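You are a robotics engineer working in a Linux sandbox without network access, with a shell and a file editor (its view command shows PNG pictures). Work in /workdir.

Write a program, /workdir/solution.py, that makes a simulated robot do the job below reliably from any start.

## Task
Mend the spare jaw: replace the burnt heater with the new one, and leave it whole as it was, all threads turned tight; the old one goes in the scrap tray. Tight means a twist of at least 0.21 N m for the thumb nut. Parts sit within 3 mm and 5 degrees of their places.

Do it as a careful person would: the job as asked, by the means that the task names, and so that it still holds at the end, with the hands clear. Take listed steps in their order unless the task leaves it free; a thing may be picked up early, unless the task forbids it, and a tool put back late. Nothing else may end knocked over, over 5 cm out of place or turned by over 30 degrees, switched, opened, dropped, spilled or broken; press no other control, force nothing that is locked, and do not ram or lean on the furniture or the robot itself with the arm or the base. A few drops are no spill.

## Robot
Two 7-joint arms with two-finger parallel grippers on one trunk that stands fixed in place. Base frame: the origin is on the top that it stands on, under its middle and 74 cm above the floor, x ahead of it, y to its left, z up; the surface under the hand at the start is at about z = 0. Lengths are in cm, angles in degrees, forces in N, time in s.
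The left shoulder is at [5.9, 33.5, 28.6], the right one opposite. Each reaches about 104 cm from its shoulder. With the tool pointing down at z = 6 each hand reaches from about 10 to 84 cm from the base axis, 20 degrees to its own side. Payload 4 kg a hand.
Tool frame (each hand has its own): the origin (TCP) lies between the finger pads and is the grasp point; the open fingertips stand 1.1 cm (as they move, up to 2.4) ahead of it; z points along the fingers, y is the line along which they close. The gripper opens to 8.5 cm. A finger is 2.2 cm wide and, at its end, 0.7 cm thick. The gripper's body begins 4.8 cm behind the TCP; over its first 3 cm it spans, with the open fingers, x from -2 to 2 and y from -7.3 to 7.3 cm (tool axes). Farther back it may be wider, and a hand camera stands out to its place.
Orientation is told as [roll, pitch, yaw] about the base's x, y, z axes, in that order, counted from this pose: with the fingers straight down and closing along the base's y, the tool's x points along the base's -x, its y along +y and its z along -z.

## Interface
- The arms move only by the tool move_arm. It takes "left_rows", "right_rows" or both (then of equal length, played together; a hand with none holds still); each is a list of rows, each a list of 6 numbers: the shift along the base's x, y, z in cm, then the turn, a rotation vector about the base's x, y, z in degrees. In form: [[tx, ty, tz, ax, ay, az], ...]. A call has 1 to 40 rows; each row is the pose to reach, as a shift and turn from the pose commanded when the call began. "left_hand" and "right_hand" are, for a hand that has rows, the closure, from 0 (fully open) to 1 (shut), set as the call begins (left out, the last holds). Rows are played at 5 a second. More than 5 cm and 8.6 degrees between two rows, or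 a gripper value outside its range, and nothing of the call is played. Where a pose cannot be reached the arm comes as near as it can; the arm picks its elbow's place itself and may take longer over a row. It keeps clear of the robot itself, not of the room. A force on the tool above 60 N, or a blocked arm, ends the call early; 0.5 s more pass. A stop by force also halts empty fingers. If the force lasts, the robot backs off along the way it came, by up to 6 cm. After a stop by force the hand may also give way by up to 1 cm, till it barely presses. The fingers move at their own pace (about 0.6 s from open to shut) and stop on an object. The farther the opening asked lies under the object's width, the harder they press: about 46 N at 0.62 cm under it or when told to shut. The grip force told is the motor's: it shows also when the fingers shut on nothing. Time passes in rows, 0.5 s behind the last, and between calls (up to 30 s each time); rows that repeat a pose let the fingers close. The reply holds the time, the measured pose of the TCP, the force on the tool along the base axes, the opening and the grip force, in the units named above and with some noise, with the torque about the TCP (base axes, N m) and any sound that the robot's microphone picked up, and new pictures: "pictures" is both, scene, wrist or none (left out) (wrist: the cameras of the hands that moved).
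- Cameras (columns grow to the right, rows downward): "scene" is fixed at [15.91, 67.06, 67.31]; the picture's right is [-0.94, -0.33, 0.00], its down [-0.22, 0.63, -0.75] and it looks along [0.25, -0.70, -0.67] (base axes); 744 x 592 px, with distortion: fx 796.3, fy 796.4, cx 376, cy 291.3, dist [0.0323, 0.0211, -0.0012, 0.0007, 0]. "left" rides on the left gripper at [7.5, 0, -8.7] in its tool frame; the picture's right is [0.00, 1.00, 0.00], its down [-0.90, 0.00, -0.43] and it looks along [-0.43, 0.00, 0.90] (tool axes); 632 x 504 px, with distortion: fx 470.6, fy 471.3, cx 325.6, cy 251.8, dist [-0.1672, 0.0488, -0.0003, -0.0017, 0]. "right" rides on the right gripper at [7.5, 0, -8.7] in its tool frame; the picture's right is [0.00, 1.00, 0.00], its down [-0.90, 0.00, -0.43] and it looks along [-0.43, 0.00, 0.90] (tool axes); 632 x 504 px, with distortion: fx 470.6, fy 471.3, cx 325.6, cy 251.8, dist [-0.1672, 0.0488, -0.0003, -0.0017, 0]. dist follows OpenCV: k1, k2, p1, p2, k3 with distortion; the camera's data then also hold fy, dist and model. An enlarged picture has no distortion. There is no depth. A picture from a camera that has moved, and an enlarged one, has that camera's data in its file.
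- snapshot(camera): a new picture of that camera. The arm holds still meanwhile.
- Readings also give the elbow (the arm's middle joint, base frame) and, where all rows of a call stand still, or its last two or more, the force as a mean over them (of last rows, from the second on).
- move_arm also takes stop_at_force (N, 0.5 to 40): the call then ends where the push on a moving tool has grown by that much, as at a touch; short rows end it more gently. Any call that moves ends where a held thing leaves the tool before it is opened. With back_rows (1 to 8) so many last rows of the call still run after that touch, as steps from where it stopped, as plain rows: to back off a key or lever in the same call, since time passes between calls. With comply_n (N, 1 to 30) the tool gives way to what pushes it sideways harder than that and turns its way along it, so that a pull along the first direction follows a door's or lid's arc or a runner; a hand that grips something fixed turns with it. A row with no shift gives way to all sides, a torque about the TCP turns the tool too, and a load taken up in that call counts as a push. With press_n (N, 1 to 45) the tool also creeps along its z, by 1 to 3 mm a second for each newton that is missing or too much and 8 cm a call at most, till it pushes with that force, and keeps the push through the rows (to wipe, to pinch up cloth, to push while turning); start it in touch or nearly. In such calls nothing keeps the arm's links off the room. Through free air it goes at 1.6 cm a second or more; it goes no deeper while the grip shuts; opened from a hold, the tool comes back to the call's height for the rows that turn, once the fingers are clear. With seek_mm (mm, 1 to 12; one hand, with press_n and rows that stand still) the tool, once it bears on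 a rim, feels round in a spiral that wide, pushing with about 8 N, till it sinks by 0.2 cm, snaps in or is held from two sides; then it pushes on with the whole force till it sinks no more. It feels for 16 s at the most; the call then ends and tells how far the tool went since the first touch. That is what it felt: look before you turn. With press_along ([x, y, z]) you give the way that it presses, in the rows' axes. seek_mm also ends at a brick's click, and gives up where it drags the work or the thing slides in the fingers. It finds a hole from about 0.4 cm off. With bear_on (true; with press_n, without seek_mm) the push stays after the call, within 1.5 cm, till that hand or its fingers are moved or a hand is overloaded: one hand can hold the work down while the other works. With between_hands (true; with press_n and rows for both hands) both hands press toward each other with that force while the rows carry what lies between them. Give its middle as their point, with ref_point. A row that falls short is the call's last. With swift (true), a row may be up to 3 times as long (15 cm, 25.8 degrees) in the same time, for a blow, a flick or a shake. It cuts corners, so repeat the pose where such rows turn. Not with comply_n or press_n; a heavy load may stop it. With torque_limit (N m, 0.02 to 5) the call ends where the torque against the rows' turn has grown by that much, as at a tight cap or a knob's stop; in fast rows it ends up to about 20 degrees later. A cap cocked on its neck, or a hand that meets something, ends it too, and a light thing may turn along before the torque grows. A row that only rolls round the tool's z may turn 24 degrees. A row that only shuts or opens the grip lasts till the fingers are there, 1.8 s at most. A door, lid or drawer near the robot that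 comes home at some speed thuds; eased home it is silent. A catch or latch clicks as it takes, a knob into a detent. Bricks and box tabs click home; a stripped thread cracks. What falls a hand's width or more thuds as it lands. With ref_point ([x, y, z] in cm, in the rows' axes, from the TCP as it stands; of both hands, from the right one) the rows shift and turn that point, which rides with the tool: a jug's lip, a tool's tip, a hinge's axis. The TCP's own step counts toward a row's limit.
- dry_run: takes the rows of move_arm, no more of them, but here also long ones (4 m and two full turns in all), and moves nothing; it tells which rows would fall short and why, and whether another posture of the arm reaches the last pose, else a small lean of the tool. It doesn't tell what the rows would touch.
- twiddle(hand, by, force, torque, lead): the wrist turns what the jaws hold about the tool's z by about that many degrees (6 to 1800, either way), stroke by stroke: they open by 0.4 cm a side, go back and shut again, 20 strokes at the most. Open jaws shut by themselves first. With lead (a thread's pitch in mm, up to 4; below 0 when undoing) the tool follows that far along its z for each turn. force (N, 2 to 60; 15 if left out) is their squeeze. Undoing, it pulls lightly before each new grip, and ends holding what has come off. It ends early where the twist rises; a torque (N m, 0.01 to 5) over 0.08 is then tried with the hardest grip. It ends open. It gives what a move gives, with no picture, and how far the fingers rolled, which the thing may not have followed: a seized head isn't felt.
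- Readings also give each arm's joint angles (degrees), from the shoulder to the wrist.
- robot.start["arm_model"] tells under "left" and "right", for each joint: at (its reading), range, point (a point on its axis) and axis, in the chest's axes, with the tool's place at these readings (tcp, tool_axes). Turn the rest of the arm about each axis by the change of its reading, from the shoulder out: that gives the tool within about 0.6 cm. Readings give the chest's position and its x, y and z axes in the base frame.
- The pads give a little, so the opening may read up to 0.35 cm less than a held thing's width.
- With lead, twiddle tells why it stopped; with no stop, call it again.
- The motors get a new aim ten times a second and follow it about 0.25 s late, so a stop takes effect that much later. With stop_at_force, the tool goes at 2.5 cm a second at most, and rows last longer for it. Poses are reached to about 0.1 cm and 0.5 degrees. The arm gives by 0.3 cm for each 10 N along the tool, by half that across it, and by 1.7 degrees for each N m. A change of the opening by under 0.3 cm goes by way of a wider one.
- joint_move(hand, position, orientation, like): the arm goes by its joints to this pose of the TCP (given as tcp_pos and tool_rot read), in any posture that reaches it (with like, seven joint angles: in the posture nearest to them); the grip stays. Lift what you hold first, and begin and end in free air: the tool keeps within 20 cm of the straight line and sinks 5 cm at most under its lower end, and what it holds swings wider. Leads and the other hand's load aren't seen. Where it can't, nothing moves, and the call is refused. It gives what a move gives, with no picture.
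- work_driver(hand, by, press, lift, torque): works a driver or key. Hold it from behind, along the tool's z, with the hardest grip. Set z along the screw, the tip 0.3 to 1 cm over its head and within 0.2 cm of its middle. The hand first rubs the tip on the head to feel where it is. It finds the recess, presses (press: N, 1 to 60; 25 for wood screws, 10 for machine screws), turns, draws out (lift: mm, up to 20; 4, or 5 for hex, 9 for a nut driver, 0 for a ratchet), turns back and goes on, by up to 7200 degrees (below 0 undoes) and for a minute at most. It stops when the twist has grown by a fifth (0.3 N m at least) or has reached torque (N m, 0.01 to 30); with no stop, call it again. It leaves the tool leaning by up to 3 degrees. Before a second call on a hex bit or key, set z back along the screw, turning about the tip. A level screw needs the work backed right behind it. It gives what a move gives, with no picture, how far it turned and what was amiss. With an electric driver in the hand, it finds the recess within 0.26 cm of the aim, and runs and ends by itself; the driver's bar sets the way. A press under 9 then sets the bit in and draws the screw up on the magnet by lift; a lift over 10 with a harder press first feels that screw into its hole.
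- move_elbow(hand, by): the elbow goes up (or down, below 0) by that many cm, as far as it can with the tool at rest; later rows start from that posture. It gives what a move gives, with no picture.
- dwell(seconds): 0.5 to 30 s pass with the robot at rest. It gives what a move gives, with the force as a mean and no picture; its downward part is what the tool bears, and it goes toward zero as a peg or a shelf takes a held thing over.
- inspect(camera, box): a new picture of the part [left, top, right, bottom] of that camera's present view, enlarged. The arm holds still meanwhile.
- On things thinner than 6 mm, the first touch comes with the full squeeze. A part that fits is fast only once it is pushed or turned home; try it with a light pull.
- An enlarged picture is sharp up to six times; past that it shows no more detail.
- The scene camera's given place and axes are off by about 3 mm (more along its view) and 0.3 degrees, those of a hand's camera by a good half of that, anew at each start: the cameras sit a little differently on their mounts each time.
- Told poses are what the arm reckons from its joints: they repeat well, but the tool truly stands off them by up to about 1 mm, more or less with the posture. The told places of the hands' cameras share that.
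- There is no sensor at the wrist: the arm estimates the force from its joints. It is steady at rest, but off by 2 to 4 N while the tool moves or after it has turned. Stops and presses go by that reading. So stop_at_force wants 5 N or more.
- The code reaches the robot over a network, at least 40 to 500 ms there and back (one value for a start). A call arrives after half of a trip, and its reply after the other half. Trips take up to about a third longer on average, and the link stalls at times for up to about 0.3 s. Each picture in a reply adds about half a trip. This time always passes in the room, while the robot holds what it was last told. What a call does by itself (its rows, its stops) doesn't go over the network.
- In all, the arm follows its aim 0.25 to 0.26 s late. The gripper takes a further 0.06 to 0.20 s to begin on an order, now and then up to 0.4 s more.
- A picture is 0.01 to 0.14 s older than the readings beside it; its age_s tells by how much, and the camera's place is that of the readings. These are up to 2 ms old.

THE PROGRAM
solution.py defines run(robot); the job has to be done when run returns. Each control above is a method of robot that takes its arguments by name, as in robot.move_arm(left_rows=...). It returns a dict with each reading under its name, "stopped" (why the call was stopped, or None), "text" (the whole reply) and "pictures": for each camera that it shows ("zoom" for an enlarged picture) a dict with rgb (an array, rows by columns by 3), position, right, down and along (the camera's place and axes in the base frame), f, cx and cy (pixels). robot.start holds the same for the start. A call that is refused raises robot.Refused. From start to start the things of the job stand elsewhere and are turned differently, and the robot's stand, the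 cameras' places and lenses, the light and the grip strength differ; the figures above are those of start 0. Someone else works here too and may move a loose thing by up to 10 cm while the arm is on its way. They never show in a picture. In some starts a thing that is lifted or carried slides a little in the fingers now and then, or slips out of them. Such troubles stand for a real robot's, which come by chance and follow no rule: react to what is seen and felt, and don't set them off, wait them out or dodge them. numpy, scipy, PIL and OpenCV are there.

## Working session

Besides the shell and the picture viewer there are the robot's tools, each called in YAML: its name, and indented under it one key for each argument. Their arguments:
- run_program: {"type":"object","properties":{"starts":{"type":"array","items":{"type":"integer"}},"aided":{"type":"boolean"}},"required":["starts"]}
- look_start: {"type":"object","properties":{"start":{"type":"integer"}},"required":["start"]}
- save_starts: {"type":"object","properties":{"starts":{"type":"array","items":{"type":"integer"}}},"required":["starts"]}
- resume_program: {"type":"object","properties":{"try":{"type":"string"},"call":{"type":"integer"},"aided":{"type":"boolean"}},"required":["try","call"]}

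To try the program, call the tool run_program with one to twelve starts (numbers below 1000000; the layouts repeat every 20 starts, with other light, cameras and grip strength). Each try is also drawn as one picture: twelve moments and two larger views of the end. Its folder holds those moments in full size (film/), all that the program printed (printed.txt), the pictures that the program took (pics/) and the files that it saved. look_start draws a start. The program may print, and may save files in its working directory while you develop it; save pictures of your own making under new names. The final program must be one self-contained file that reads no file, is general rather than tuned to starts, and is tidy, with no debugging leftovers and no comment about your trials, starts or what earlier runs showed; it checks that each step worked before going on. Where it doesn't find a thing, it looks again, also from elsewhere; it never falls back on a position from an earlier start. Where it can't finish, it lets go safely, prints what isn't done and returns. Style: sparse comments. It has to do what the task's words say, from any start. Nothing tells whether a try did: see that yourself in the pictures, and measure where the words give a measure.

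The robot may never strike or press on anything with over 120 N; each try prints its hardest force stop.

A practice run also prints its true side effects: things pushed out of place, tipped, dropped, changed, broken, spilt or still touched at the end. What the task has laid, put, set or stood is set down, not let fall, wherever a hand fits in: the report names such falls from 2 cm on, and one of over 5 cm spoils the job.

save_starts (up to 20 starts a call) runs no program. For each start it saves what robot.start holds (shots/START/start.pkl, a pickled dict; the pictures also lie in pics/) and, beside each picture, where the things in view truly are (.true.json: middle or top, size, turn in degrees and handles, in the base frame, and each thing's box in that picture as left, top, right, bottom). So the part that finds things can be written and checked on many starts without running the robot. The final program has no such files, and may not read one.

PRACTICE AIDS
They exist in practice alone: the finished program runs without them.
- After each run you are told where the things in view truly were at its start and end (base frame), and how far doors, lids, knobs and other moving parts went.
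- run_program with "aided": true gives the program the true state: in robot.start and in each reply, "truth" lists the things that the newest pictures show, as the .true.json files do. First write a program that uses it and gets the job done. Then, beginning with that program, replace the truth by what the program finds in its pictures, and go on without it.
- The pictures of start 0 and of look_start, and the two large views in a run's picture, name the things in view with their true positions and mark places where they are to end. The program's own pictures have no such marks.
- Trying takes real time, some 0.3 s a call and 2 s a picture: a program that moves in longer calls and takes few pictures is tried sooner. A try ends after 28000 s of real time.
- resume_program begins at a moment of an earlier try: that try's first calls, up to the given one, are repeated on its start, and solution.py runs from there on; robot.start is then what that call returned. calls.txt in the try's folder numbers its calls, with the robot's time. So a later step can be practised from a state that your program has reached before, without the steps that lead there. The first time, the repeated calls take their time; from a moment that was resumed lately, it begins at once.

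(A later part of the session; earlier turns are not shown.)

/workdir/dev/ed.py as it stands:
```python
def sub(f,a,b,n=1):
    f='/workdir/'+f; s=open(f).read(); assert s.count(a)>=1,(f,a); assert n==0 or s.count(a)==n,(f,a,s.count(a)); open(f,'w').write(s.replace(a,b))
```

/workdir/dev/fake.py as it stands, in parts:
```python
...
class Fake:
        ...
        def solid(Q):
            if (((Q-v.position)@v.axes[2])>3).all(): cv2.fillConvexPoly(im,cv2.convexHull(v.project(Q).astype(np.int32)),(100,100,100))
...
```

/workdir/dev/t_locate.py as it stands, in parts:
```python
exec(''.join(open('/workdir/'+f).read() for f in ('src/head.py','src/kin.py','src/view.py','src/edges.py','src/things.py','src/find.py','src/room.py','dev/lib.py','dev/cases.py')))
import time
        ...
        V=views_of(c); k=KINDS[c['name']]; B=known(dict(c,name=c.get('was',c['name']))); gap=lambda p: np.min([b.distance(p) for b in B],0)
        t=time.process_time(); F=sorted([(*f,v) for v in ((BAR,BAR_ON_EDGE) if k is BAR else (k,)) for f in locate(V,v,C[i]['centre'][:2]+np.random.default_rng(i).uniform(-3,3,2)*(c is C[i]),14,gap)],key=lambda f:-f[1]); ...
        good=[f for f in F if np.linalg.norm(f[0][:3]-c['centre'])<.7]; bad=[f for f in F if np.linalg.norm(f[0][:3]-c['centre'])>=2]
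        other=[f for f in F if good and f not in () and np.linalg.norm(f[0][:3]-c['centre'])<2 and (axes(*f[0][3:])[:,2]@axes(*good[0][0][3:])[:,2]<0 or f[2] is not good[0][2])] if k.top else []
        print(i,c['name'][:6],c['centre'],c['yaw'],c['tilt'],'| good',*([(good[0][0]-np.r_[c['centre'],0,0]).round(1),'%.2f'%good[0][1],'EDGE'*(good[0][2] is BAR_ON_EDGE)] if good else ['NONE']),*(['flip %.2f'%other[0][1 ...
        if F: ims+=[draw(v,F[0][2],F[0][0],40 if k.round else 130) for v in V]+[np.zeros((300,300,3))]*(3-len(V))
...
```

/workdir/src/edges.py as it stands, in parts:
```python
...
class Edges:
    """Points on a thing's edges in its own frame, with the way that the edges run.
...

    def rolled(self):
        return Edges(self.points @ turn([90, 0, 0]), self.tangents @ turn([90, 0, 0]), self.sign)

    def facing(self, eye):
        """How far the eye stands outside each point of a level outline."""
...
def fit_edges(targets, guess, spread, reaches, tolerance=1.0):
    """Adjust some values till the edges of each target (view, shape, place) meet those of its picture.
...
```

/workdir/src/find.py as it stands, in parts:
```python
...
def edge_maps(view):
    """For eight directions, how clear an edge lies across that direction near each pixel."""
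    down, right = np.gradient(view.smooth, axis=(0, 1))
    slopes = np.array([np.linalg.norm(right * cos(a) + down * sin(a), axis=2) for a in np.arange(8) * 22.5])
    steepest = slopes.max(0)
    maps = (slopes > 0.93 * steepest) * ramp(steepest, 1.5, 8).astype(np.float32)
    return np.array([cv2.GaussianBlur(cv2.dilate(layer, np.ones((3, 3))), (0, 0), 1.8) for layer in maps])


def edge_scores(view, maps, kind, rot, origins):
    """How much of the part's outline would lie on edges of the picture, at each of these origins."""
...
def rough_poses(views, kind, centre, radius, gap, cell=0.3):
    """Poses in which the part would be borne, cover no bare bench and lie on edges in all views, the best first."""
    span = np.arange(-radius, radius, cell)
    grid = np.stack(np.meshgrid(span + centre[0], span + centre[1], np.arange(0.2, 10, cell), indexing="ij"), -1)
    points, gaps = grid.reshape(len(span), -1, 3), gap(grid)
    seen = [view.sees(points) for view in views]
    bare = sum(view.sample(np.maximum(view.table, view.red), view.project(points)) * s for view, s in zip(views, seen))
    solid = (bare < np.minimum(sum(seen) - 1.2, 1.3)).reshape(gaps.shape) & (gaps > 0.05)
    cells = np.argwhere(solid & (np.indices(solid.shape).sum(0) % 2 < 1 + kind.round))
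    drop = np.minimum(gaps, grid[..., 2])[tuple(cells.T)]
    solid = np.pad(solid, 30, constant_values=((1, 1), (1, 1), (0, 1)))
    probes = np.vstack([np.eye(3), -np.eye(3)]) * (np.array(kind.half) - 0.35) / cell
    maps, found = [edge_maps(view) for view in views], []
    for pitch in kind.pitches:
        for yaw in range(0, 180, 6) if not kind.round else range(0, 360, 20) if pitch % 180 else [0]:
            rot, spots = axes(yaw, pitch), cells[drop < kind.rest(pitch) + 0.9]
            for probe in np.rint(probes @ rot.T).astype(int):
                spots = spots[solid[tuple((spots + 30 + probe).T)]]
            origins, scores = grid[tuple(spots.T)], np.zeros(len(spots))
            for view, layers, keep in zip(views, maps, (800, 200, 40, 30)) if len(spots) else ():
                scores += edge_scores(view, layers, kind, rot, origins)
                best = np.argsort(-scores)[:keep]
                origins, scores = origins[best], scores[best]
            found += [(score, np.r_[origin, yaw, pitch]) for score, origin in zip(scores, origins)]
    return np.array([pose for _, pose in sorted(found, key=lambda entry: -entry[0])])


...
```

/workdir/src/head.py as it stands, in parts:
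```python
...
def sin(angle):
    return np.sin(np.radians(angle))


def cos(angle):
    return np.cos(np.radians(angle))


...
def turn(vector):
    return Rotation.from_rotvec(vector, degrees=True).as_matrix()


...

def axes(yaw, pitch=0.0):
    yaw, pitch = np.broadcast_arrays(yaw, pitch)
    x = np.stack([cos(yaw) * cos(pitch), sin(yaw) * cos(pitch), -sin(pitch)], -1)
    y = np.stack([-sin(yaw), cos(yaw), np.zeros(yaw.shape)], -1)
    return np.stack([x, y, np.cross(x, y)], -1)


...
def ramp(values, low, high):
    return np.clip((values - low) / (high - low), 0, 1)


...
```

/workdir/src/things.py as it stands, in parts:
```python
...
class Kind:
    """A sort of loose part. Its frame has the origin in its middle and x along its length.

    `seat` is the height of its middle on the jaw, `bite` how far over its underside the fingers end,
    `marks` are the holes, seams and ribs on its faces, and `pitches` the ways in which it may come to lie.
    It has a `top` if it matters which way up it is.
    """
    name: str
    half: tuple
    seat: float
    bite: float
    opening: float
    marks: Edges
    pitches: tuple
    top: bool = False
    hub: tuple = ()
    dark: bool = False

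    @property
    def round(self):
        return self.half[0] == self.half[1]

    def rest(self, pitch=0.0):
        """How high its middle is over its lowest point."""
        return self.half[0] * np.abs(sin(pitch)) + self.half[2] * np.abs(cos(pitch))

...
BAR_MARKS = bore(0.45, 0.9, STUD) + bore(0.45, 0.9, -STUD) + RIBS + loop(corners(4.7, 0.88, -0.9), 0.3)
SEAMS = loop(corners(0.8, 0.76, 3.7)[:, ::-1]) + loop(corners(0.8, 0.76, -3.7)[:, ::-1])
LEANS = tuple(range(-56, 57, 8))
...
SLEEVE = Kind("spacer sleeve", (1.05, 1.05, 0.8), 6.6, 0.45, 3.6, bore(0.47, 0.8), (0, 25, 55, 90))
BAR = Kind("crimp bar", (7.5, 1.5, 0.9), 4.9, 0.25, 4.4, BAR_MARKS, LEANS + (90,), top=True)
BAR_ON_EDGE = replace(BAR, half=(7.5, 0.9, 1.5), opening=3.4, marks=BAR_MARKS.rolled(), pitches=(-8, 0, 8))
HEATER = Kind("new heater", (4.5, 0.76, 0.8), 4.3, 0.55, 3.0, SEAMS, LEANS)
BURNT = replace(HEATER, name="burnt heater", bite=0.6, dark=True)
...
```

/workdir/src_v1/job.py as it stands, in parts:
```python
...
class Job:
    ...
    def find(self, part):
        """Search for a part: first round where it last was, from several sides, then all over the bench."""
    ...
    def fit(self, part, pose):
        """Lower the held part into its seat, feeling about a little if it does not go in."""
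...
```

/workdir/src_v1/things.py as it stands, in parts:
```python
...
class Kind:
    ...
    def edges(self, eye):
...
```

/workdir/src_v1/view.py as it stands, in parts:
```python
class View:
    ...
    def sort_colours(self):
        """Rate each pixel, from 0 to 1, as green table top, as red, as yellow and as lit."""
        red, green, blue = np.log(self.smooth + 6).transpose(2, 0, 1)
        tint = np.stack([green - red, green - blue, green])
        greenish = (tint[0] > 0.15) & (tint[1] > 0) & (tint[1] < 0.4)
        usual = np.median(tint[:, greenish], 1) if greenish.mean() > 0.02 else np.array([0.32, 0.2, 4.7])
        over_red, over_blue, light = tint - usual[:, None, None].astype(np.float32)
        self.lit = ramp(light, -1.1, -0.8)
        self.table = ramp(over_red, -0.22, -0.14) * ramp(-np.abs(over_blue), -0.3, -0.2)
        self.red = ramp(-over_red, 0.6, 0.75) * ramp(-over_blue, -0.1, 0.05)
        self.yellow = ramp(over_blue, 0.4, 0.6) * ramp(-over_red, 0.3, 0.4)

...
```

View /tmp/m1.png

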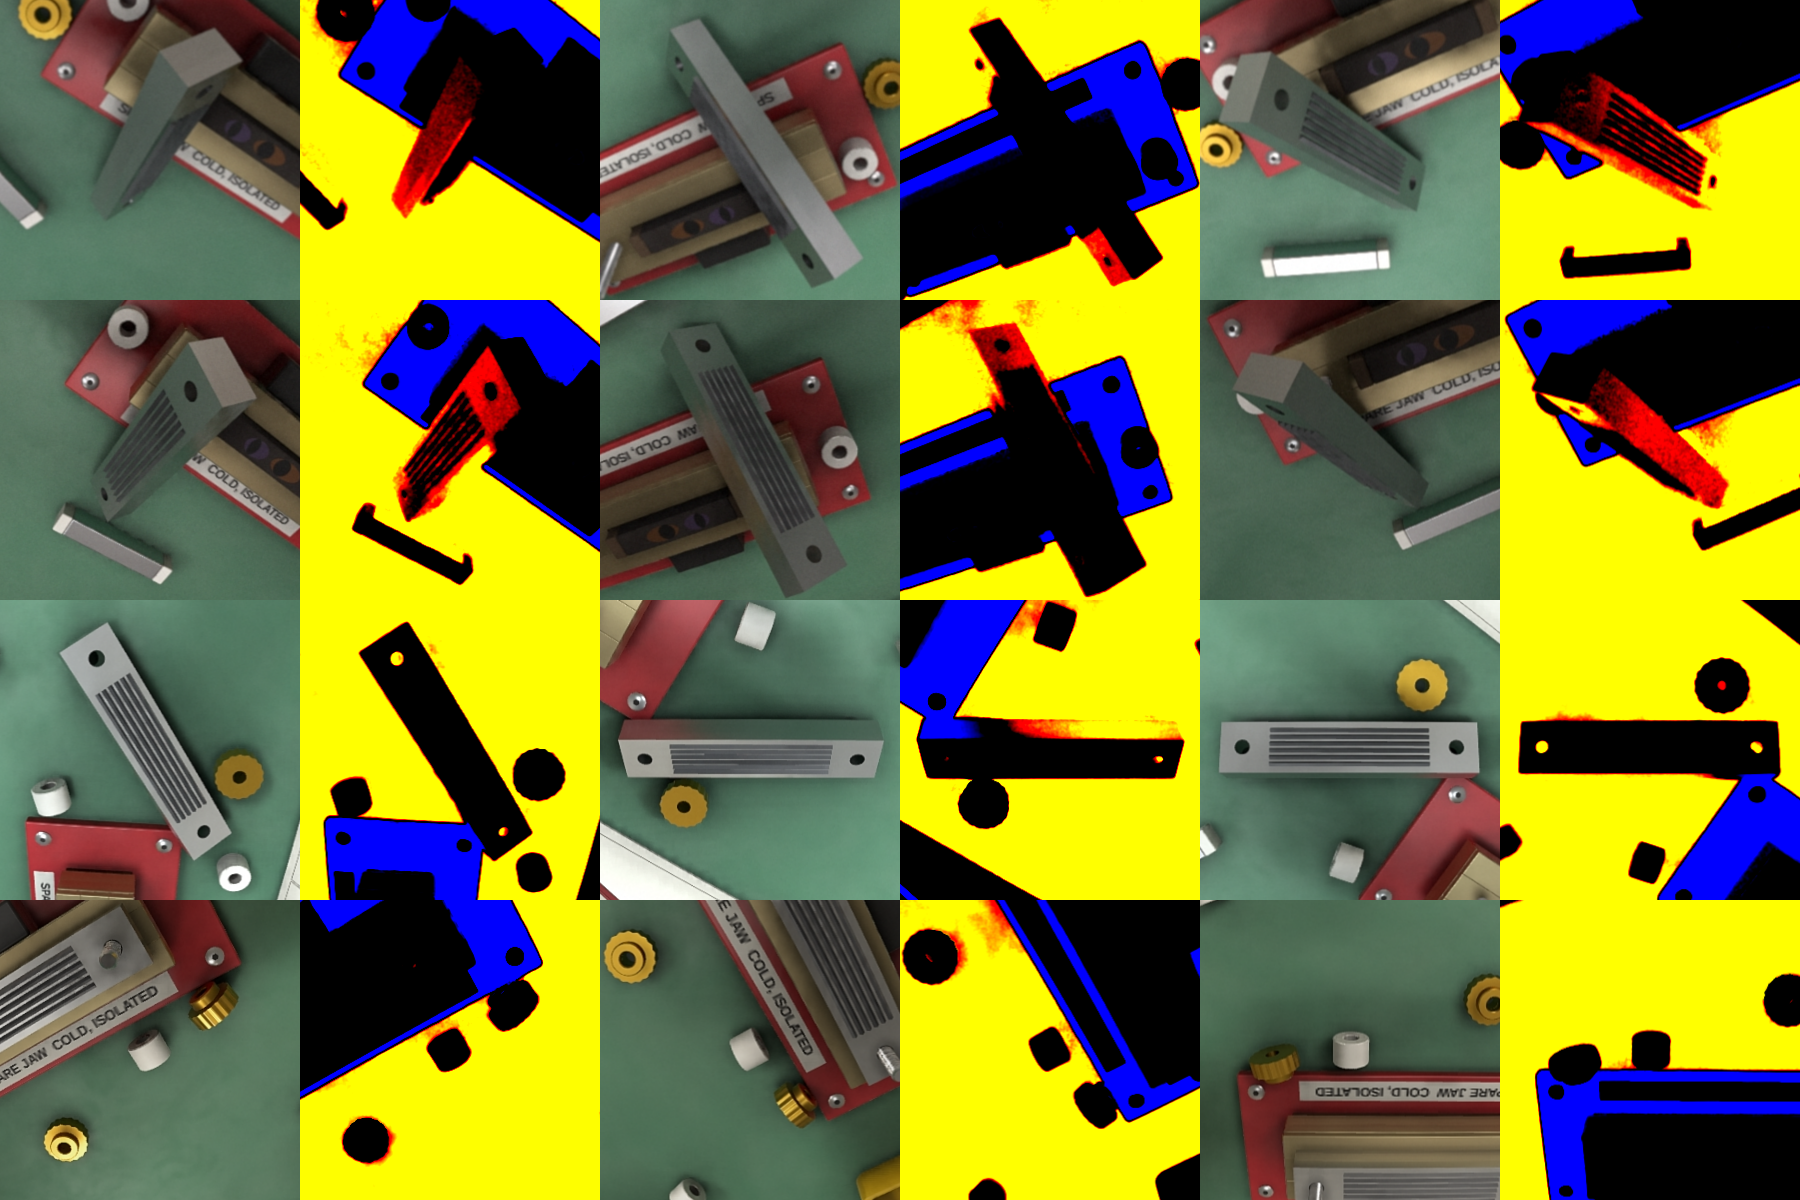

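```bash
cd /workdir && export OMP_NUM_THREADS=1; python - <<'EOF'
exec(open('/workdir/dev/ed.py').read())
sub('src/edges.py','''    def rolled(self):
        return Edges(self.points @ turn([90, 0, 0]), self.tangents @ turn([90, 0, 0]), self.sign)

''','')
sub('src/things.py','''BAR = Kind("crimp bar", (7.5, 1.5, 0.9), 4.9, 0.25, 4.4, BAR_MARKS, LEANS + (90,), top=True)
BAR_ON_EDGE = replace(BAR, half=(7.5, 0.9, 1.5), opening=3.4, marks=BAR_MARKS.rolled(), pitches=(-8, 0, 8))
HEATER = Kind("new heater", (4.5, 0.76, 0.8), 4.3, 0.55, 3.0, SEAMS, LEANS)''','''BAR = Kind("crimp bar", (7.5, 1.5, 0.9), 4.9, 0.25, 4.4, BAR_MARKS, (*LEANS, 90), (0, 45, -45, 90), top=True)
BAR_ON_EDGE = replace(BAR, half=(7.5, 0.9, 1.5))
HEATER = Kind("new heater", (4.5, 0.76, 0.8), 4.3, 0.55, 3.0, SEAMS, LEANS, (0, 45))''')
sub('src/things.py','    pitches: tuple\n','    pitches: tuple\n    rolls: tuple = (0,)\n')
sub('src/things.py',"and `pitches` the ways in which it may come to lie.","`pitches` and `rolls` the ways in which it may lie.")
sub('src/view.py','''        self.yellow =''','''        self.bare = np.maximum(self.table * ramp(over_red, -0.12, -0.06), self.red)
        self.yellow =''')
sub('src/view.py','as green table top, as red, as yellow and as lit."""','as lit, green table top, red, surely bare, and yellow."""')
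sub('src/find.py','np.maximum(view.table, view.red)','view.bare')
sub('src/find.py','''    return np.array([cv2.GaussianBlur(cv2.dilate(layer, np.ones((3, 3))), (0, 0), 1.8) for layer in maps])''',
'''    maps = [cv2.GaussianBlur(cv2.dilate(layer, np.ones((3, 3))), (0, 0), 1.8) for layer in maps]
    return np.array([layer - 0.7 * cv2.GaussianBlur(layer, (0, 0), 8) for layer in maps])''')
sub('src/find.py','how clear an edge lies across that direction near each pixel','how well an edge across that direction stands out near each pixel')
s=open('src/find.py').read()
i=s.index('    for pitch in kind.pitches:')
s=s[:i]+'''    for pitch, roll in product(kind.pitches, kind.rolls):
        borne = cells[drop < kind.rest(pitch) + 0.9 + 0.6 * bool(roll)]
        for yaw in range(0, 180, 6) if not kind.round else range(0, 360, 20) if pitch % 180 else [0]:
            rot, spots = axes(yaw, pitch, roll), borne
            for probe in np.rint(probes @ rot.T).astype(int):
                spots = spots[solid[tuple((spots + 30 + probe).T)]]
            origins, scores = grid[tuple(spots.T)], np.zeros(len(spots))
            for view, layers, keep in zip(views, maps, (800, 200, 40, 30)) if len(spots) else ():
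                scores += edge_scores(view, layers, kind, rot, origins)
                best = np.argsort(-scores)[:keep]
                origins, scores = origins[best], scores[best]
            found += [(score, (*origin, yaw, pitch, roll)) for score, origin in zip(scores, origins)]
    return np.array([pose for _, pose in sorted(found, reverse=True)])


def locate(views, kind, centre, radius, gap):
    """Search for a part that may lie in any way. `gap` tells how far points are from known things.

    Gives the likeliest poses, each with its roll added and with how well it fits, the best first.
    """
    poses, fits = rough_poses(views, kind, centre, radius, gap), []
    targets = [(view, kind.outline, lambda values, _: (axes(*values[3:]), values[:3])) for view in views]
    spread = np.array([0.4, 0.4, 0.4, 10, 10, 0.01 if kind.round else 10])
    while len(poses) and len(fits) < 36:
        guesses = [poses[0], poses[0] * [1, 1, 1, 1, 1, -1] + [0, 0, 0, 0, 180, 0]][:1 + (kind is BAR)]
        for guess, roll in product(guesses, (0,) if kind.round else (0, -18, 18)):
            fits.append(fit_edges(targets, guess + [0, 0, 0, 0, 0, roll], spread, (6, 4, 2), 1.2))
        spines = axes(*poses[:, 3:].T)[..., 2 if kind.round else 0]
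        alike = (np.abs(spines @ spines[0]) > cos(14)) & (poses[:, 5] == poses[0, 5])
        poses = poses[~alike | (cdist(poses[:1, :3], poses[:, :3])[0] > 0.9)]
    return sorted(fits, key=lambda fit: -fit[1])


'''
open('src/find.py','w').write(s)
sub('src/head.py','''def axes(yaw, pitch=0.0):
    yaw, pitch = np.broadcast_arrays(yaw, pitch)
    x = np.stack([cos(yaw) * cos(pitch), sin(yaw) * cos(pitch), -sin(pitch)], -1)
    y = np.stack([-sin(yaw), cos(yaw), np.zeros(yaw.shape)], -1)
    return np.stack([x, y, np.cross(x, y)], -1)
''','''def axes(yaw, pitch=0.0, roll=0.0):
    angles = np.stack(np.broadcast_arrays(roll, pitch, yaw), -1)
    return Rotation.from_euler("xyz", angles.reshape(-1, 3), degrees=True).as_matrix().reshape(*angles.shape, 3)
''')
sub('dev/t_locate.py','for v in ((BAR,BAR_ON_EDGE) if k is BAR else (k,))','for v in (k,)')
sub('dev/t_locate.py',"np.r_[c['centre'],0,0]","np.r_[c['centre'],0,0,0]")
EOF
python dev/t_locate.py c0 > /tmp/o0 2>&1 & python dev/t_locate.py c1 > /tmp/o1 2>&1; wait; cat /tmp/o0 /tmp/o1 | sort -n | sed -E 's/ +/ /g'
```

```text
0 new he [45.7 -9.6 0.8] -117.0 90 | good [ 0.1 -0.1 -0.1 63. 0.1 -7.4] 0.81 | bad [ 54. -18. 3. 116. -49. 39.] 0.60 41s
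1 thumb [22.1 2.1 1.5] 94.0 90 | good [ -0. -0. -0.1 184.4 89.6 -0. ] 0.83 flip 0.49 | bad [32. -8. 7. -0. 56. -0.] 0.67 13s
2 spacer [-2.7 34.9 1.1] -33.0 90 | good NONE | bad 1s
3 spacer [30.8 7.4 1.2] -81.0 28 | good [ 0. -0. -0. 86.7 27. -0. ] 0.89 | bad 9s
4 crimp [21.5 14.8 1. ] -156.0 180 | good [ 0.1 0. 0.1 23.6 180.2 0.5] 0.88 flip 0.74 | bad [ 30. 4. 6. 143. -39. -40.] 0.46 23s
5 burnt [ 31. -28.4 1.3] -90.0 0 | good [ 0. 0. -0.1 90. 0.3 -0.9] 0.83 | bad [ 31. -29. 3. 82. -29. 16.] 0.54 39s
6 crimp [ 7.4 11.9 1. ] -92.0 180 | good [ -0. -0. 0.1 88.1 180. -0. ] 0.81 flip 0.67 | bad [ 3. 5. 9. 34. -55. 50.] 0.45 32s
7 burnt [25.7 -8.8 2.8] -104.0 17 | good [-0.3 0.1 0. 75.4 15.8 85.2] 0.81 | bad [25. 4. 5. 86. -8. 11.] 0.47 39s
8 spacer [ 24.1 -27. 1.1] 95.0 90 | good [ -0. -0.1 -0.1 186.6 90.1 0. ] 0.86 | bad [ 27. -31. 1. 181. 92. -0.] 0.53 14s
9 burnt [ 30.1 -21.6 2.6] -81.0 91 | good [ 0. 0. -0. 98.9 -16.1 -0.5] 0.88 | bad [ 34. -19. 5. 33. 45. 42.] 0.43 37s
10 thumb [61.2 -3.5 8.9] 128.0 0 | good [-0.1 0.1 0.1 18.9 2.1 -0. ] 0.80 flip 0.30 | bad [59. -4. 7. 82. 87. -0.] 0.48 14s
11 spacer [50.8 -8.4 1.6] 122.0 180 | good [-0. 0.1 -0. 99.8 1.1 -0. ] 0.80 | bad [59. -4. 7. 92. 60. 0.] 0.59 11s
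12 thumb [20.5 10.6 0.9] -11.0 6 | good [ -0. -0.1 -0. 156.1 5.7 -0. ] 0.93 | bad 13s
13 crimp [38.1 -2. 1.5] -127.0 90 | good [ 0.1 -0.1 0.1 53.3 -0. 91.2] 0.81 flip 0.79 | bad [ 46. -1. 1. 83. 182. -78.] 0.61 71s
14 burnt [26.7 5. 4.6] -89.0 29 | good [-0. -0.1 -0.1 91.1 0.2 61.7] 0.85 | bad [23. 4. 1. 90. -2. 27.] 0.61 25s
15 new he [21. 18.5 0.8] -25.0 90 | good [ -0.1 -0.1 0. 155.6 0.1 0.2] 0.86 | bad 14s
16 thumb [31.1 -9.1 7.3] 23.0 54 | good [ 0. -0. 0. 93.7 53.7 -0. ] 0.84 | bad [31. -6. 7. 0. 87. 0.] 0.66 13s
17 spacer [28.4 8.6 1.1] -166.0 90 | good [ -0. 0.1 0.1 102.2 90.8 -0. ] 0.86 | bad [31. -1. 7. -0. 91. -0.] 0.73 9s
18 crimp [34.4 12.4 1.5] -56.0 20 | good [ 0.1 0. -0.5 123.6 0.5 7.6] 0.80 flip 0.76 | bad [ 37. 10. 2. 122. 5. 91.] 0.48 43s
19 burnt [ 31.4 -29.6 1.3] 91.0 180 | good [ 0.1 0. -0.1 90.7 0.5 -1. ] 0.87 | bad [ 32. -30. 3. 83. -26. 15.] 0.58 36s
20 new he [19.1 10.9 0.8] -110.0 90 | good [ 0.1 0.1 -0.1 70.1 -0.3 0.7] 0.83 | bad [31. 4. 6. 90. -2. -1.] 0.58 21s
21 spacer [33.4 9.7 1.6] -84.0 0 | good [ 0.1 0.1 -0.1 0.9 2.5 0. ] 0.83 | bad 11s
22 spacer [49.3 4.1 1.1] 156.0 90 | good [ 0. 0.1 0.1 65.4 89.6 0. ] 0.86 | bad [ 62. 1. 2. 252. 86. 0.] 0.52 13s
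23 crimp [28.3 4.8 5.7] -165.0 57 | good [ 0.5 0.1 -0.4 16.4 -38.4 44. ] 0.44 flip 0.46 | bad [ 30. -3. 7. 125. 56. -49.] 0.48 37s
24 burnt [40.8 -4.3 0.8] -93.0 90 | good [ 0.1 0.1 -0.1 86.3 0.8 -1.5] 0.71 | bad [ 50. -10. 4. 168. 61. 6.] 0.56 31s
25 new he [26.8 5.1 6.8] -90.0 0 | good [ 0.1 0.1 -0.1 90.3 0.2 -5.7] 0.81 | bad [ 27. -12. 2. 27. -34. 48.] 0.59 25s
26 new he [31.4 0.2 6.8] 79.0 0 | good [ 0.1 0. -0.1 79.2 -0.2 -0.4] 0.81 | bad [ 30. 6. 4. 148. 58. 53.] 0.43 25s
27 thumb [32. -3.5 6.8] 31.0 0 | good [ 0. -0. -0.1 2.5 0.2 -0. ] 0.92 | bad [31. -1. 8. 20. 93. -0.] 0.58 12s
28 spacer [31.9 10.5 1.6] 67.0 180 | good [ 0.1 -0. -0.1 100.5 0.2 -0. ] 0.92 | bad [28. -1. 4. -0. 96. 0.] 0.67 10s
29 crimp [28.2 6.1 5.7] -169.0 57 | good [ 0.1 -0.1 -0.1 11. -34.3 -46.8] 0.80 flip 0.77 | bad [ 33. -1. 5. 91. 188. -100.] 0.48 41s
30 burnt [ 31.6 -21.5 1.3] -151.0 0 | good [ 0.1 -0.1 -0.1 28.8 0. 0.3] 0.90 | bad [ 29. -22. 7. 132. 57. 38.] 0.51 37s
31 new he [39.7 15.6 0.8] 142.0 90 | good [ 0. 0.1 -0.1 141.8 0.8 -4.2] 0.81 | bad [28. 5. 1. 96. 14. 24.] 0.62 32s
32 thumb [25.6 -3.8 1.4] -164.0 90 | good [ -0. 0. -0. 193. 90. -0.] 0.88 flip 0.51 | bad 16s
33 spacer [15. -6.9 1.1] 109.0 90 | good [-0. 0. 0. 20.1 89.9 -0. ] 0.92 | bad [25. -4. 4. -4. -9. 0.] 0.38 8s
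34 spacer [24.6 0.8 1.1] -90.0 90 | good [ -0.2 0.1 0.1 179.7 79.6 0. ] 0.62 | bad [ 28. 10. 2. 180. 76. 0.] 0.60 12s
```

```bash
cd /workdir && ls -la . src src_v1 dev && wc -l src/*.py && cat build.sh
```

```text
.:
total 168
drwxr-xr-x  9 agent agent  4096 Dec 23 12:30 .
drwxr-xr-x 22 root  root   4096 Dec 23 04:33 ..
-rwxr-xr-x  1 agent agent   312 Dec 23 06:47 build.sh
drwxr-xr-x  2 agent agent  4096 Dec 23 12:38 dev
-rw-r--r--  1 agent agent 60360 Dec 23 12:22 fallback_020.py
drwxr-xr-x  2 agent agent  4096 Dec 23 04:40 pics
drwxr-xr-x 94 agent agent  4096 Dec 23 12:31 runs
drwxr-xr-x 22 agent agent  4096 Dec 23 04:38 shots
-rw-r--r--  1 agent agent 60360 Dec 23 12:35 solution.py
drwxr-xr-x  2 agent agent  4096 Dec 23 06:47 src
drwxr-xr-x  2 agent agent  4096 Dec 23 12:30 src_v1
drwxr-xr-x  3 agent agent  4096 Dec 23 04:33 start0

dev:
total 116
drwxr-xr-x 2 agent agent 4096 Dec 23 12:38 .
drwxr-xr-x 9 agent agent 4096 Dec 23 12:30 ..
-rw-r--r-- 1 agent agent 3102 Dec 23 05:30 base.py
-rw-r--r-- 1 agent agent 1577 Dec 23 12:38 cases.py
-rw-r--r-- 1 agent agent 2214 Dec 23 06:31 data8.py
-rw-r--r-- 1 agent agent 3072 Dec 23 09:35 drops.py
-rw-r--r-- 1 agent agent  817 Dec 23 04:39 e1.py
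-rw-r--r-- 1 agent agent  828 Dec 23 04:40 e2.py
-rw-r--r-- 1 agent agent  618 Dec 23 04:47 e3.py
-rw-r--r-- 1 agent agent  682 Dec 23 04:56 e4.py
-rw-r--r-- 1 agent agent 2050 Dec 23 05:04 e5.py
-rw-r--r-- 1 agent agent 6138 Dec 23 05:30 e6.py
-rw-r--r-- 1 agent agent 1099 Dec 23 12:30 e7.py
-rw-r--r-- 1 agent agent 2883 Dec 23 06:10 e8.py
-rw-r--r-- 1 agent agent  168 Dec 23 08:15 ed.py
-rw-r--r-- 1 agent agent 6552 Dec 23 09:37 fake.py
-rw-r--r-- 1 agent agent  267 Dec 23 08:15 fakeall.sh
-rw-r--r-- 1 agent agent 1102 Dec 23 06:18 lib.py
-rw-r--r-- 1 agent agent  448 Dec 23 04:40 mont.py
-rw-r--r-- 1 agent agent  401 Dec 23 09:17 pic.py
-rw-r--r-- 1 agent agent  218 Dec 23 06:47 pre.py
-rwxr-xr-x 1 agent agent  235 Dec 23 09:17 show.sh
-rw-r--r-- 1 agent agent 1634 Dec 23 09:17 t_cal.py
-rw-r--r-- 1 agent agent 2950 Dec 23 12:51 t_locate.py
-rw-r--r-- 1 agent agent 1257 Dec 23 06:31 t_parts.py
-rw-r--r-- 1 agent agent  742 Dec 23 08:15 tight.py
-rw-r--r-- 1 agent agent 3582 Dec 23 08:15 trace.py

src:
total 96
drwxr-xr-x 2 agent agent  4096 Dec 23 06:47 .
drwxr-xr-x 9 agent agent  4096 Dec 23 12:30 ..
-rw-r--r-- 1 agent agent  7005 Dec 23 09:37 arm.py
-rw-r--r-- 1 agent agent  5188 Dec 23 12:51 edges.py
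-rw-r--r-- 1 agent agent  9724 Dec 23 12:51 find.py
-rw-r--r-- 1 agent agent  2083 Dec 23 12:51 head.py
-rw-r--r-- 1 agent agent 22680 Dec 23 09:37 job.py
-rw-r--r-- 1 agent agent  1911 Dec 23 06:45 kin.py
-rw-r--r-- 1 agent agent  7329 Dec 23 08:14 plan.py
-rw-r--r-- 1 agent agent  4467 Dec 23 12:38 room.py
-rw-r--r-- 1 agent agent  4454 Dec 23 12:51 things.py
-rw-r--r-- 1 agent agent  3240 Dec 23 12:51 view.py

src_v1:
total 84
drwxr-xr-x 2 agent agent  4096 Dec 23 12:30 .
drwxr-xr-x 9 agent agent  4096 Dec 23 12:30 ..
-rw-r--r-- 1 agent agent  7005 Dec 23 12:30 arm.py
-rw-r--r-- 1 agent agent  4754 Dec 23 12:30 edges.py
-rw-r--r-- 1 agent agent  5708 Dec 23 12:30 find.py
-rw-r--r-- 1 agent agent  1325 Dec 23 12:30 head.py
-rw-r--r-- 1 agent agent 22680 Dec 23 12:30 job.py
-rw-r--r-- 1 agent agent  1911 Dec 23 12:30 kin.py
-rw-r--r-- 1 agent agent  7329 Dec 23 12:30 plan.py
-rw-r--r-- 1 agent agent  3623 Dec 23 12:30 room.py
-rw-r--r-- 1 agent agent  2874 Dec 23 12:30 things.py
-rw-r--r-- 1 agent agent  3151 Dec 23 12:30 view.py
  160 src/arm.py
  115 src/edges.py
  173 src/find.py
   81 src/head.py
  506 src/job.py
   36 src/kin.py
  138 src/plan.py
   99 src/room.py
  100 src/things.py
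   61 src/view.py
 1469 total
#!/bin/sh
# build.sh [extra files]: concatenate src into solution.py
cd /workdir && cat src/head.py src/kin.py src/view.py src/edges.py src/things.py src/find.py src/room.py src/plan.py src/arm.py src/job.py "$@" > solution.py && python -c "import ast;ast.parse(open('solution.py').read())" && wc -l solution.py
```

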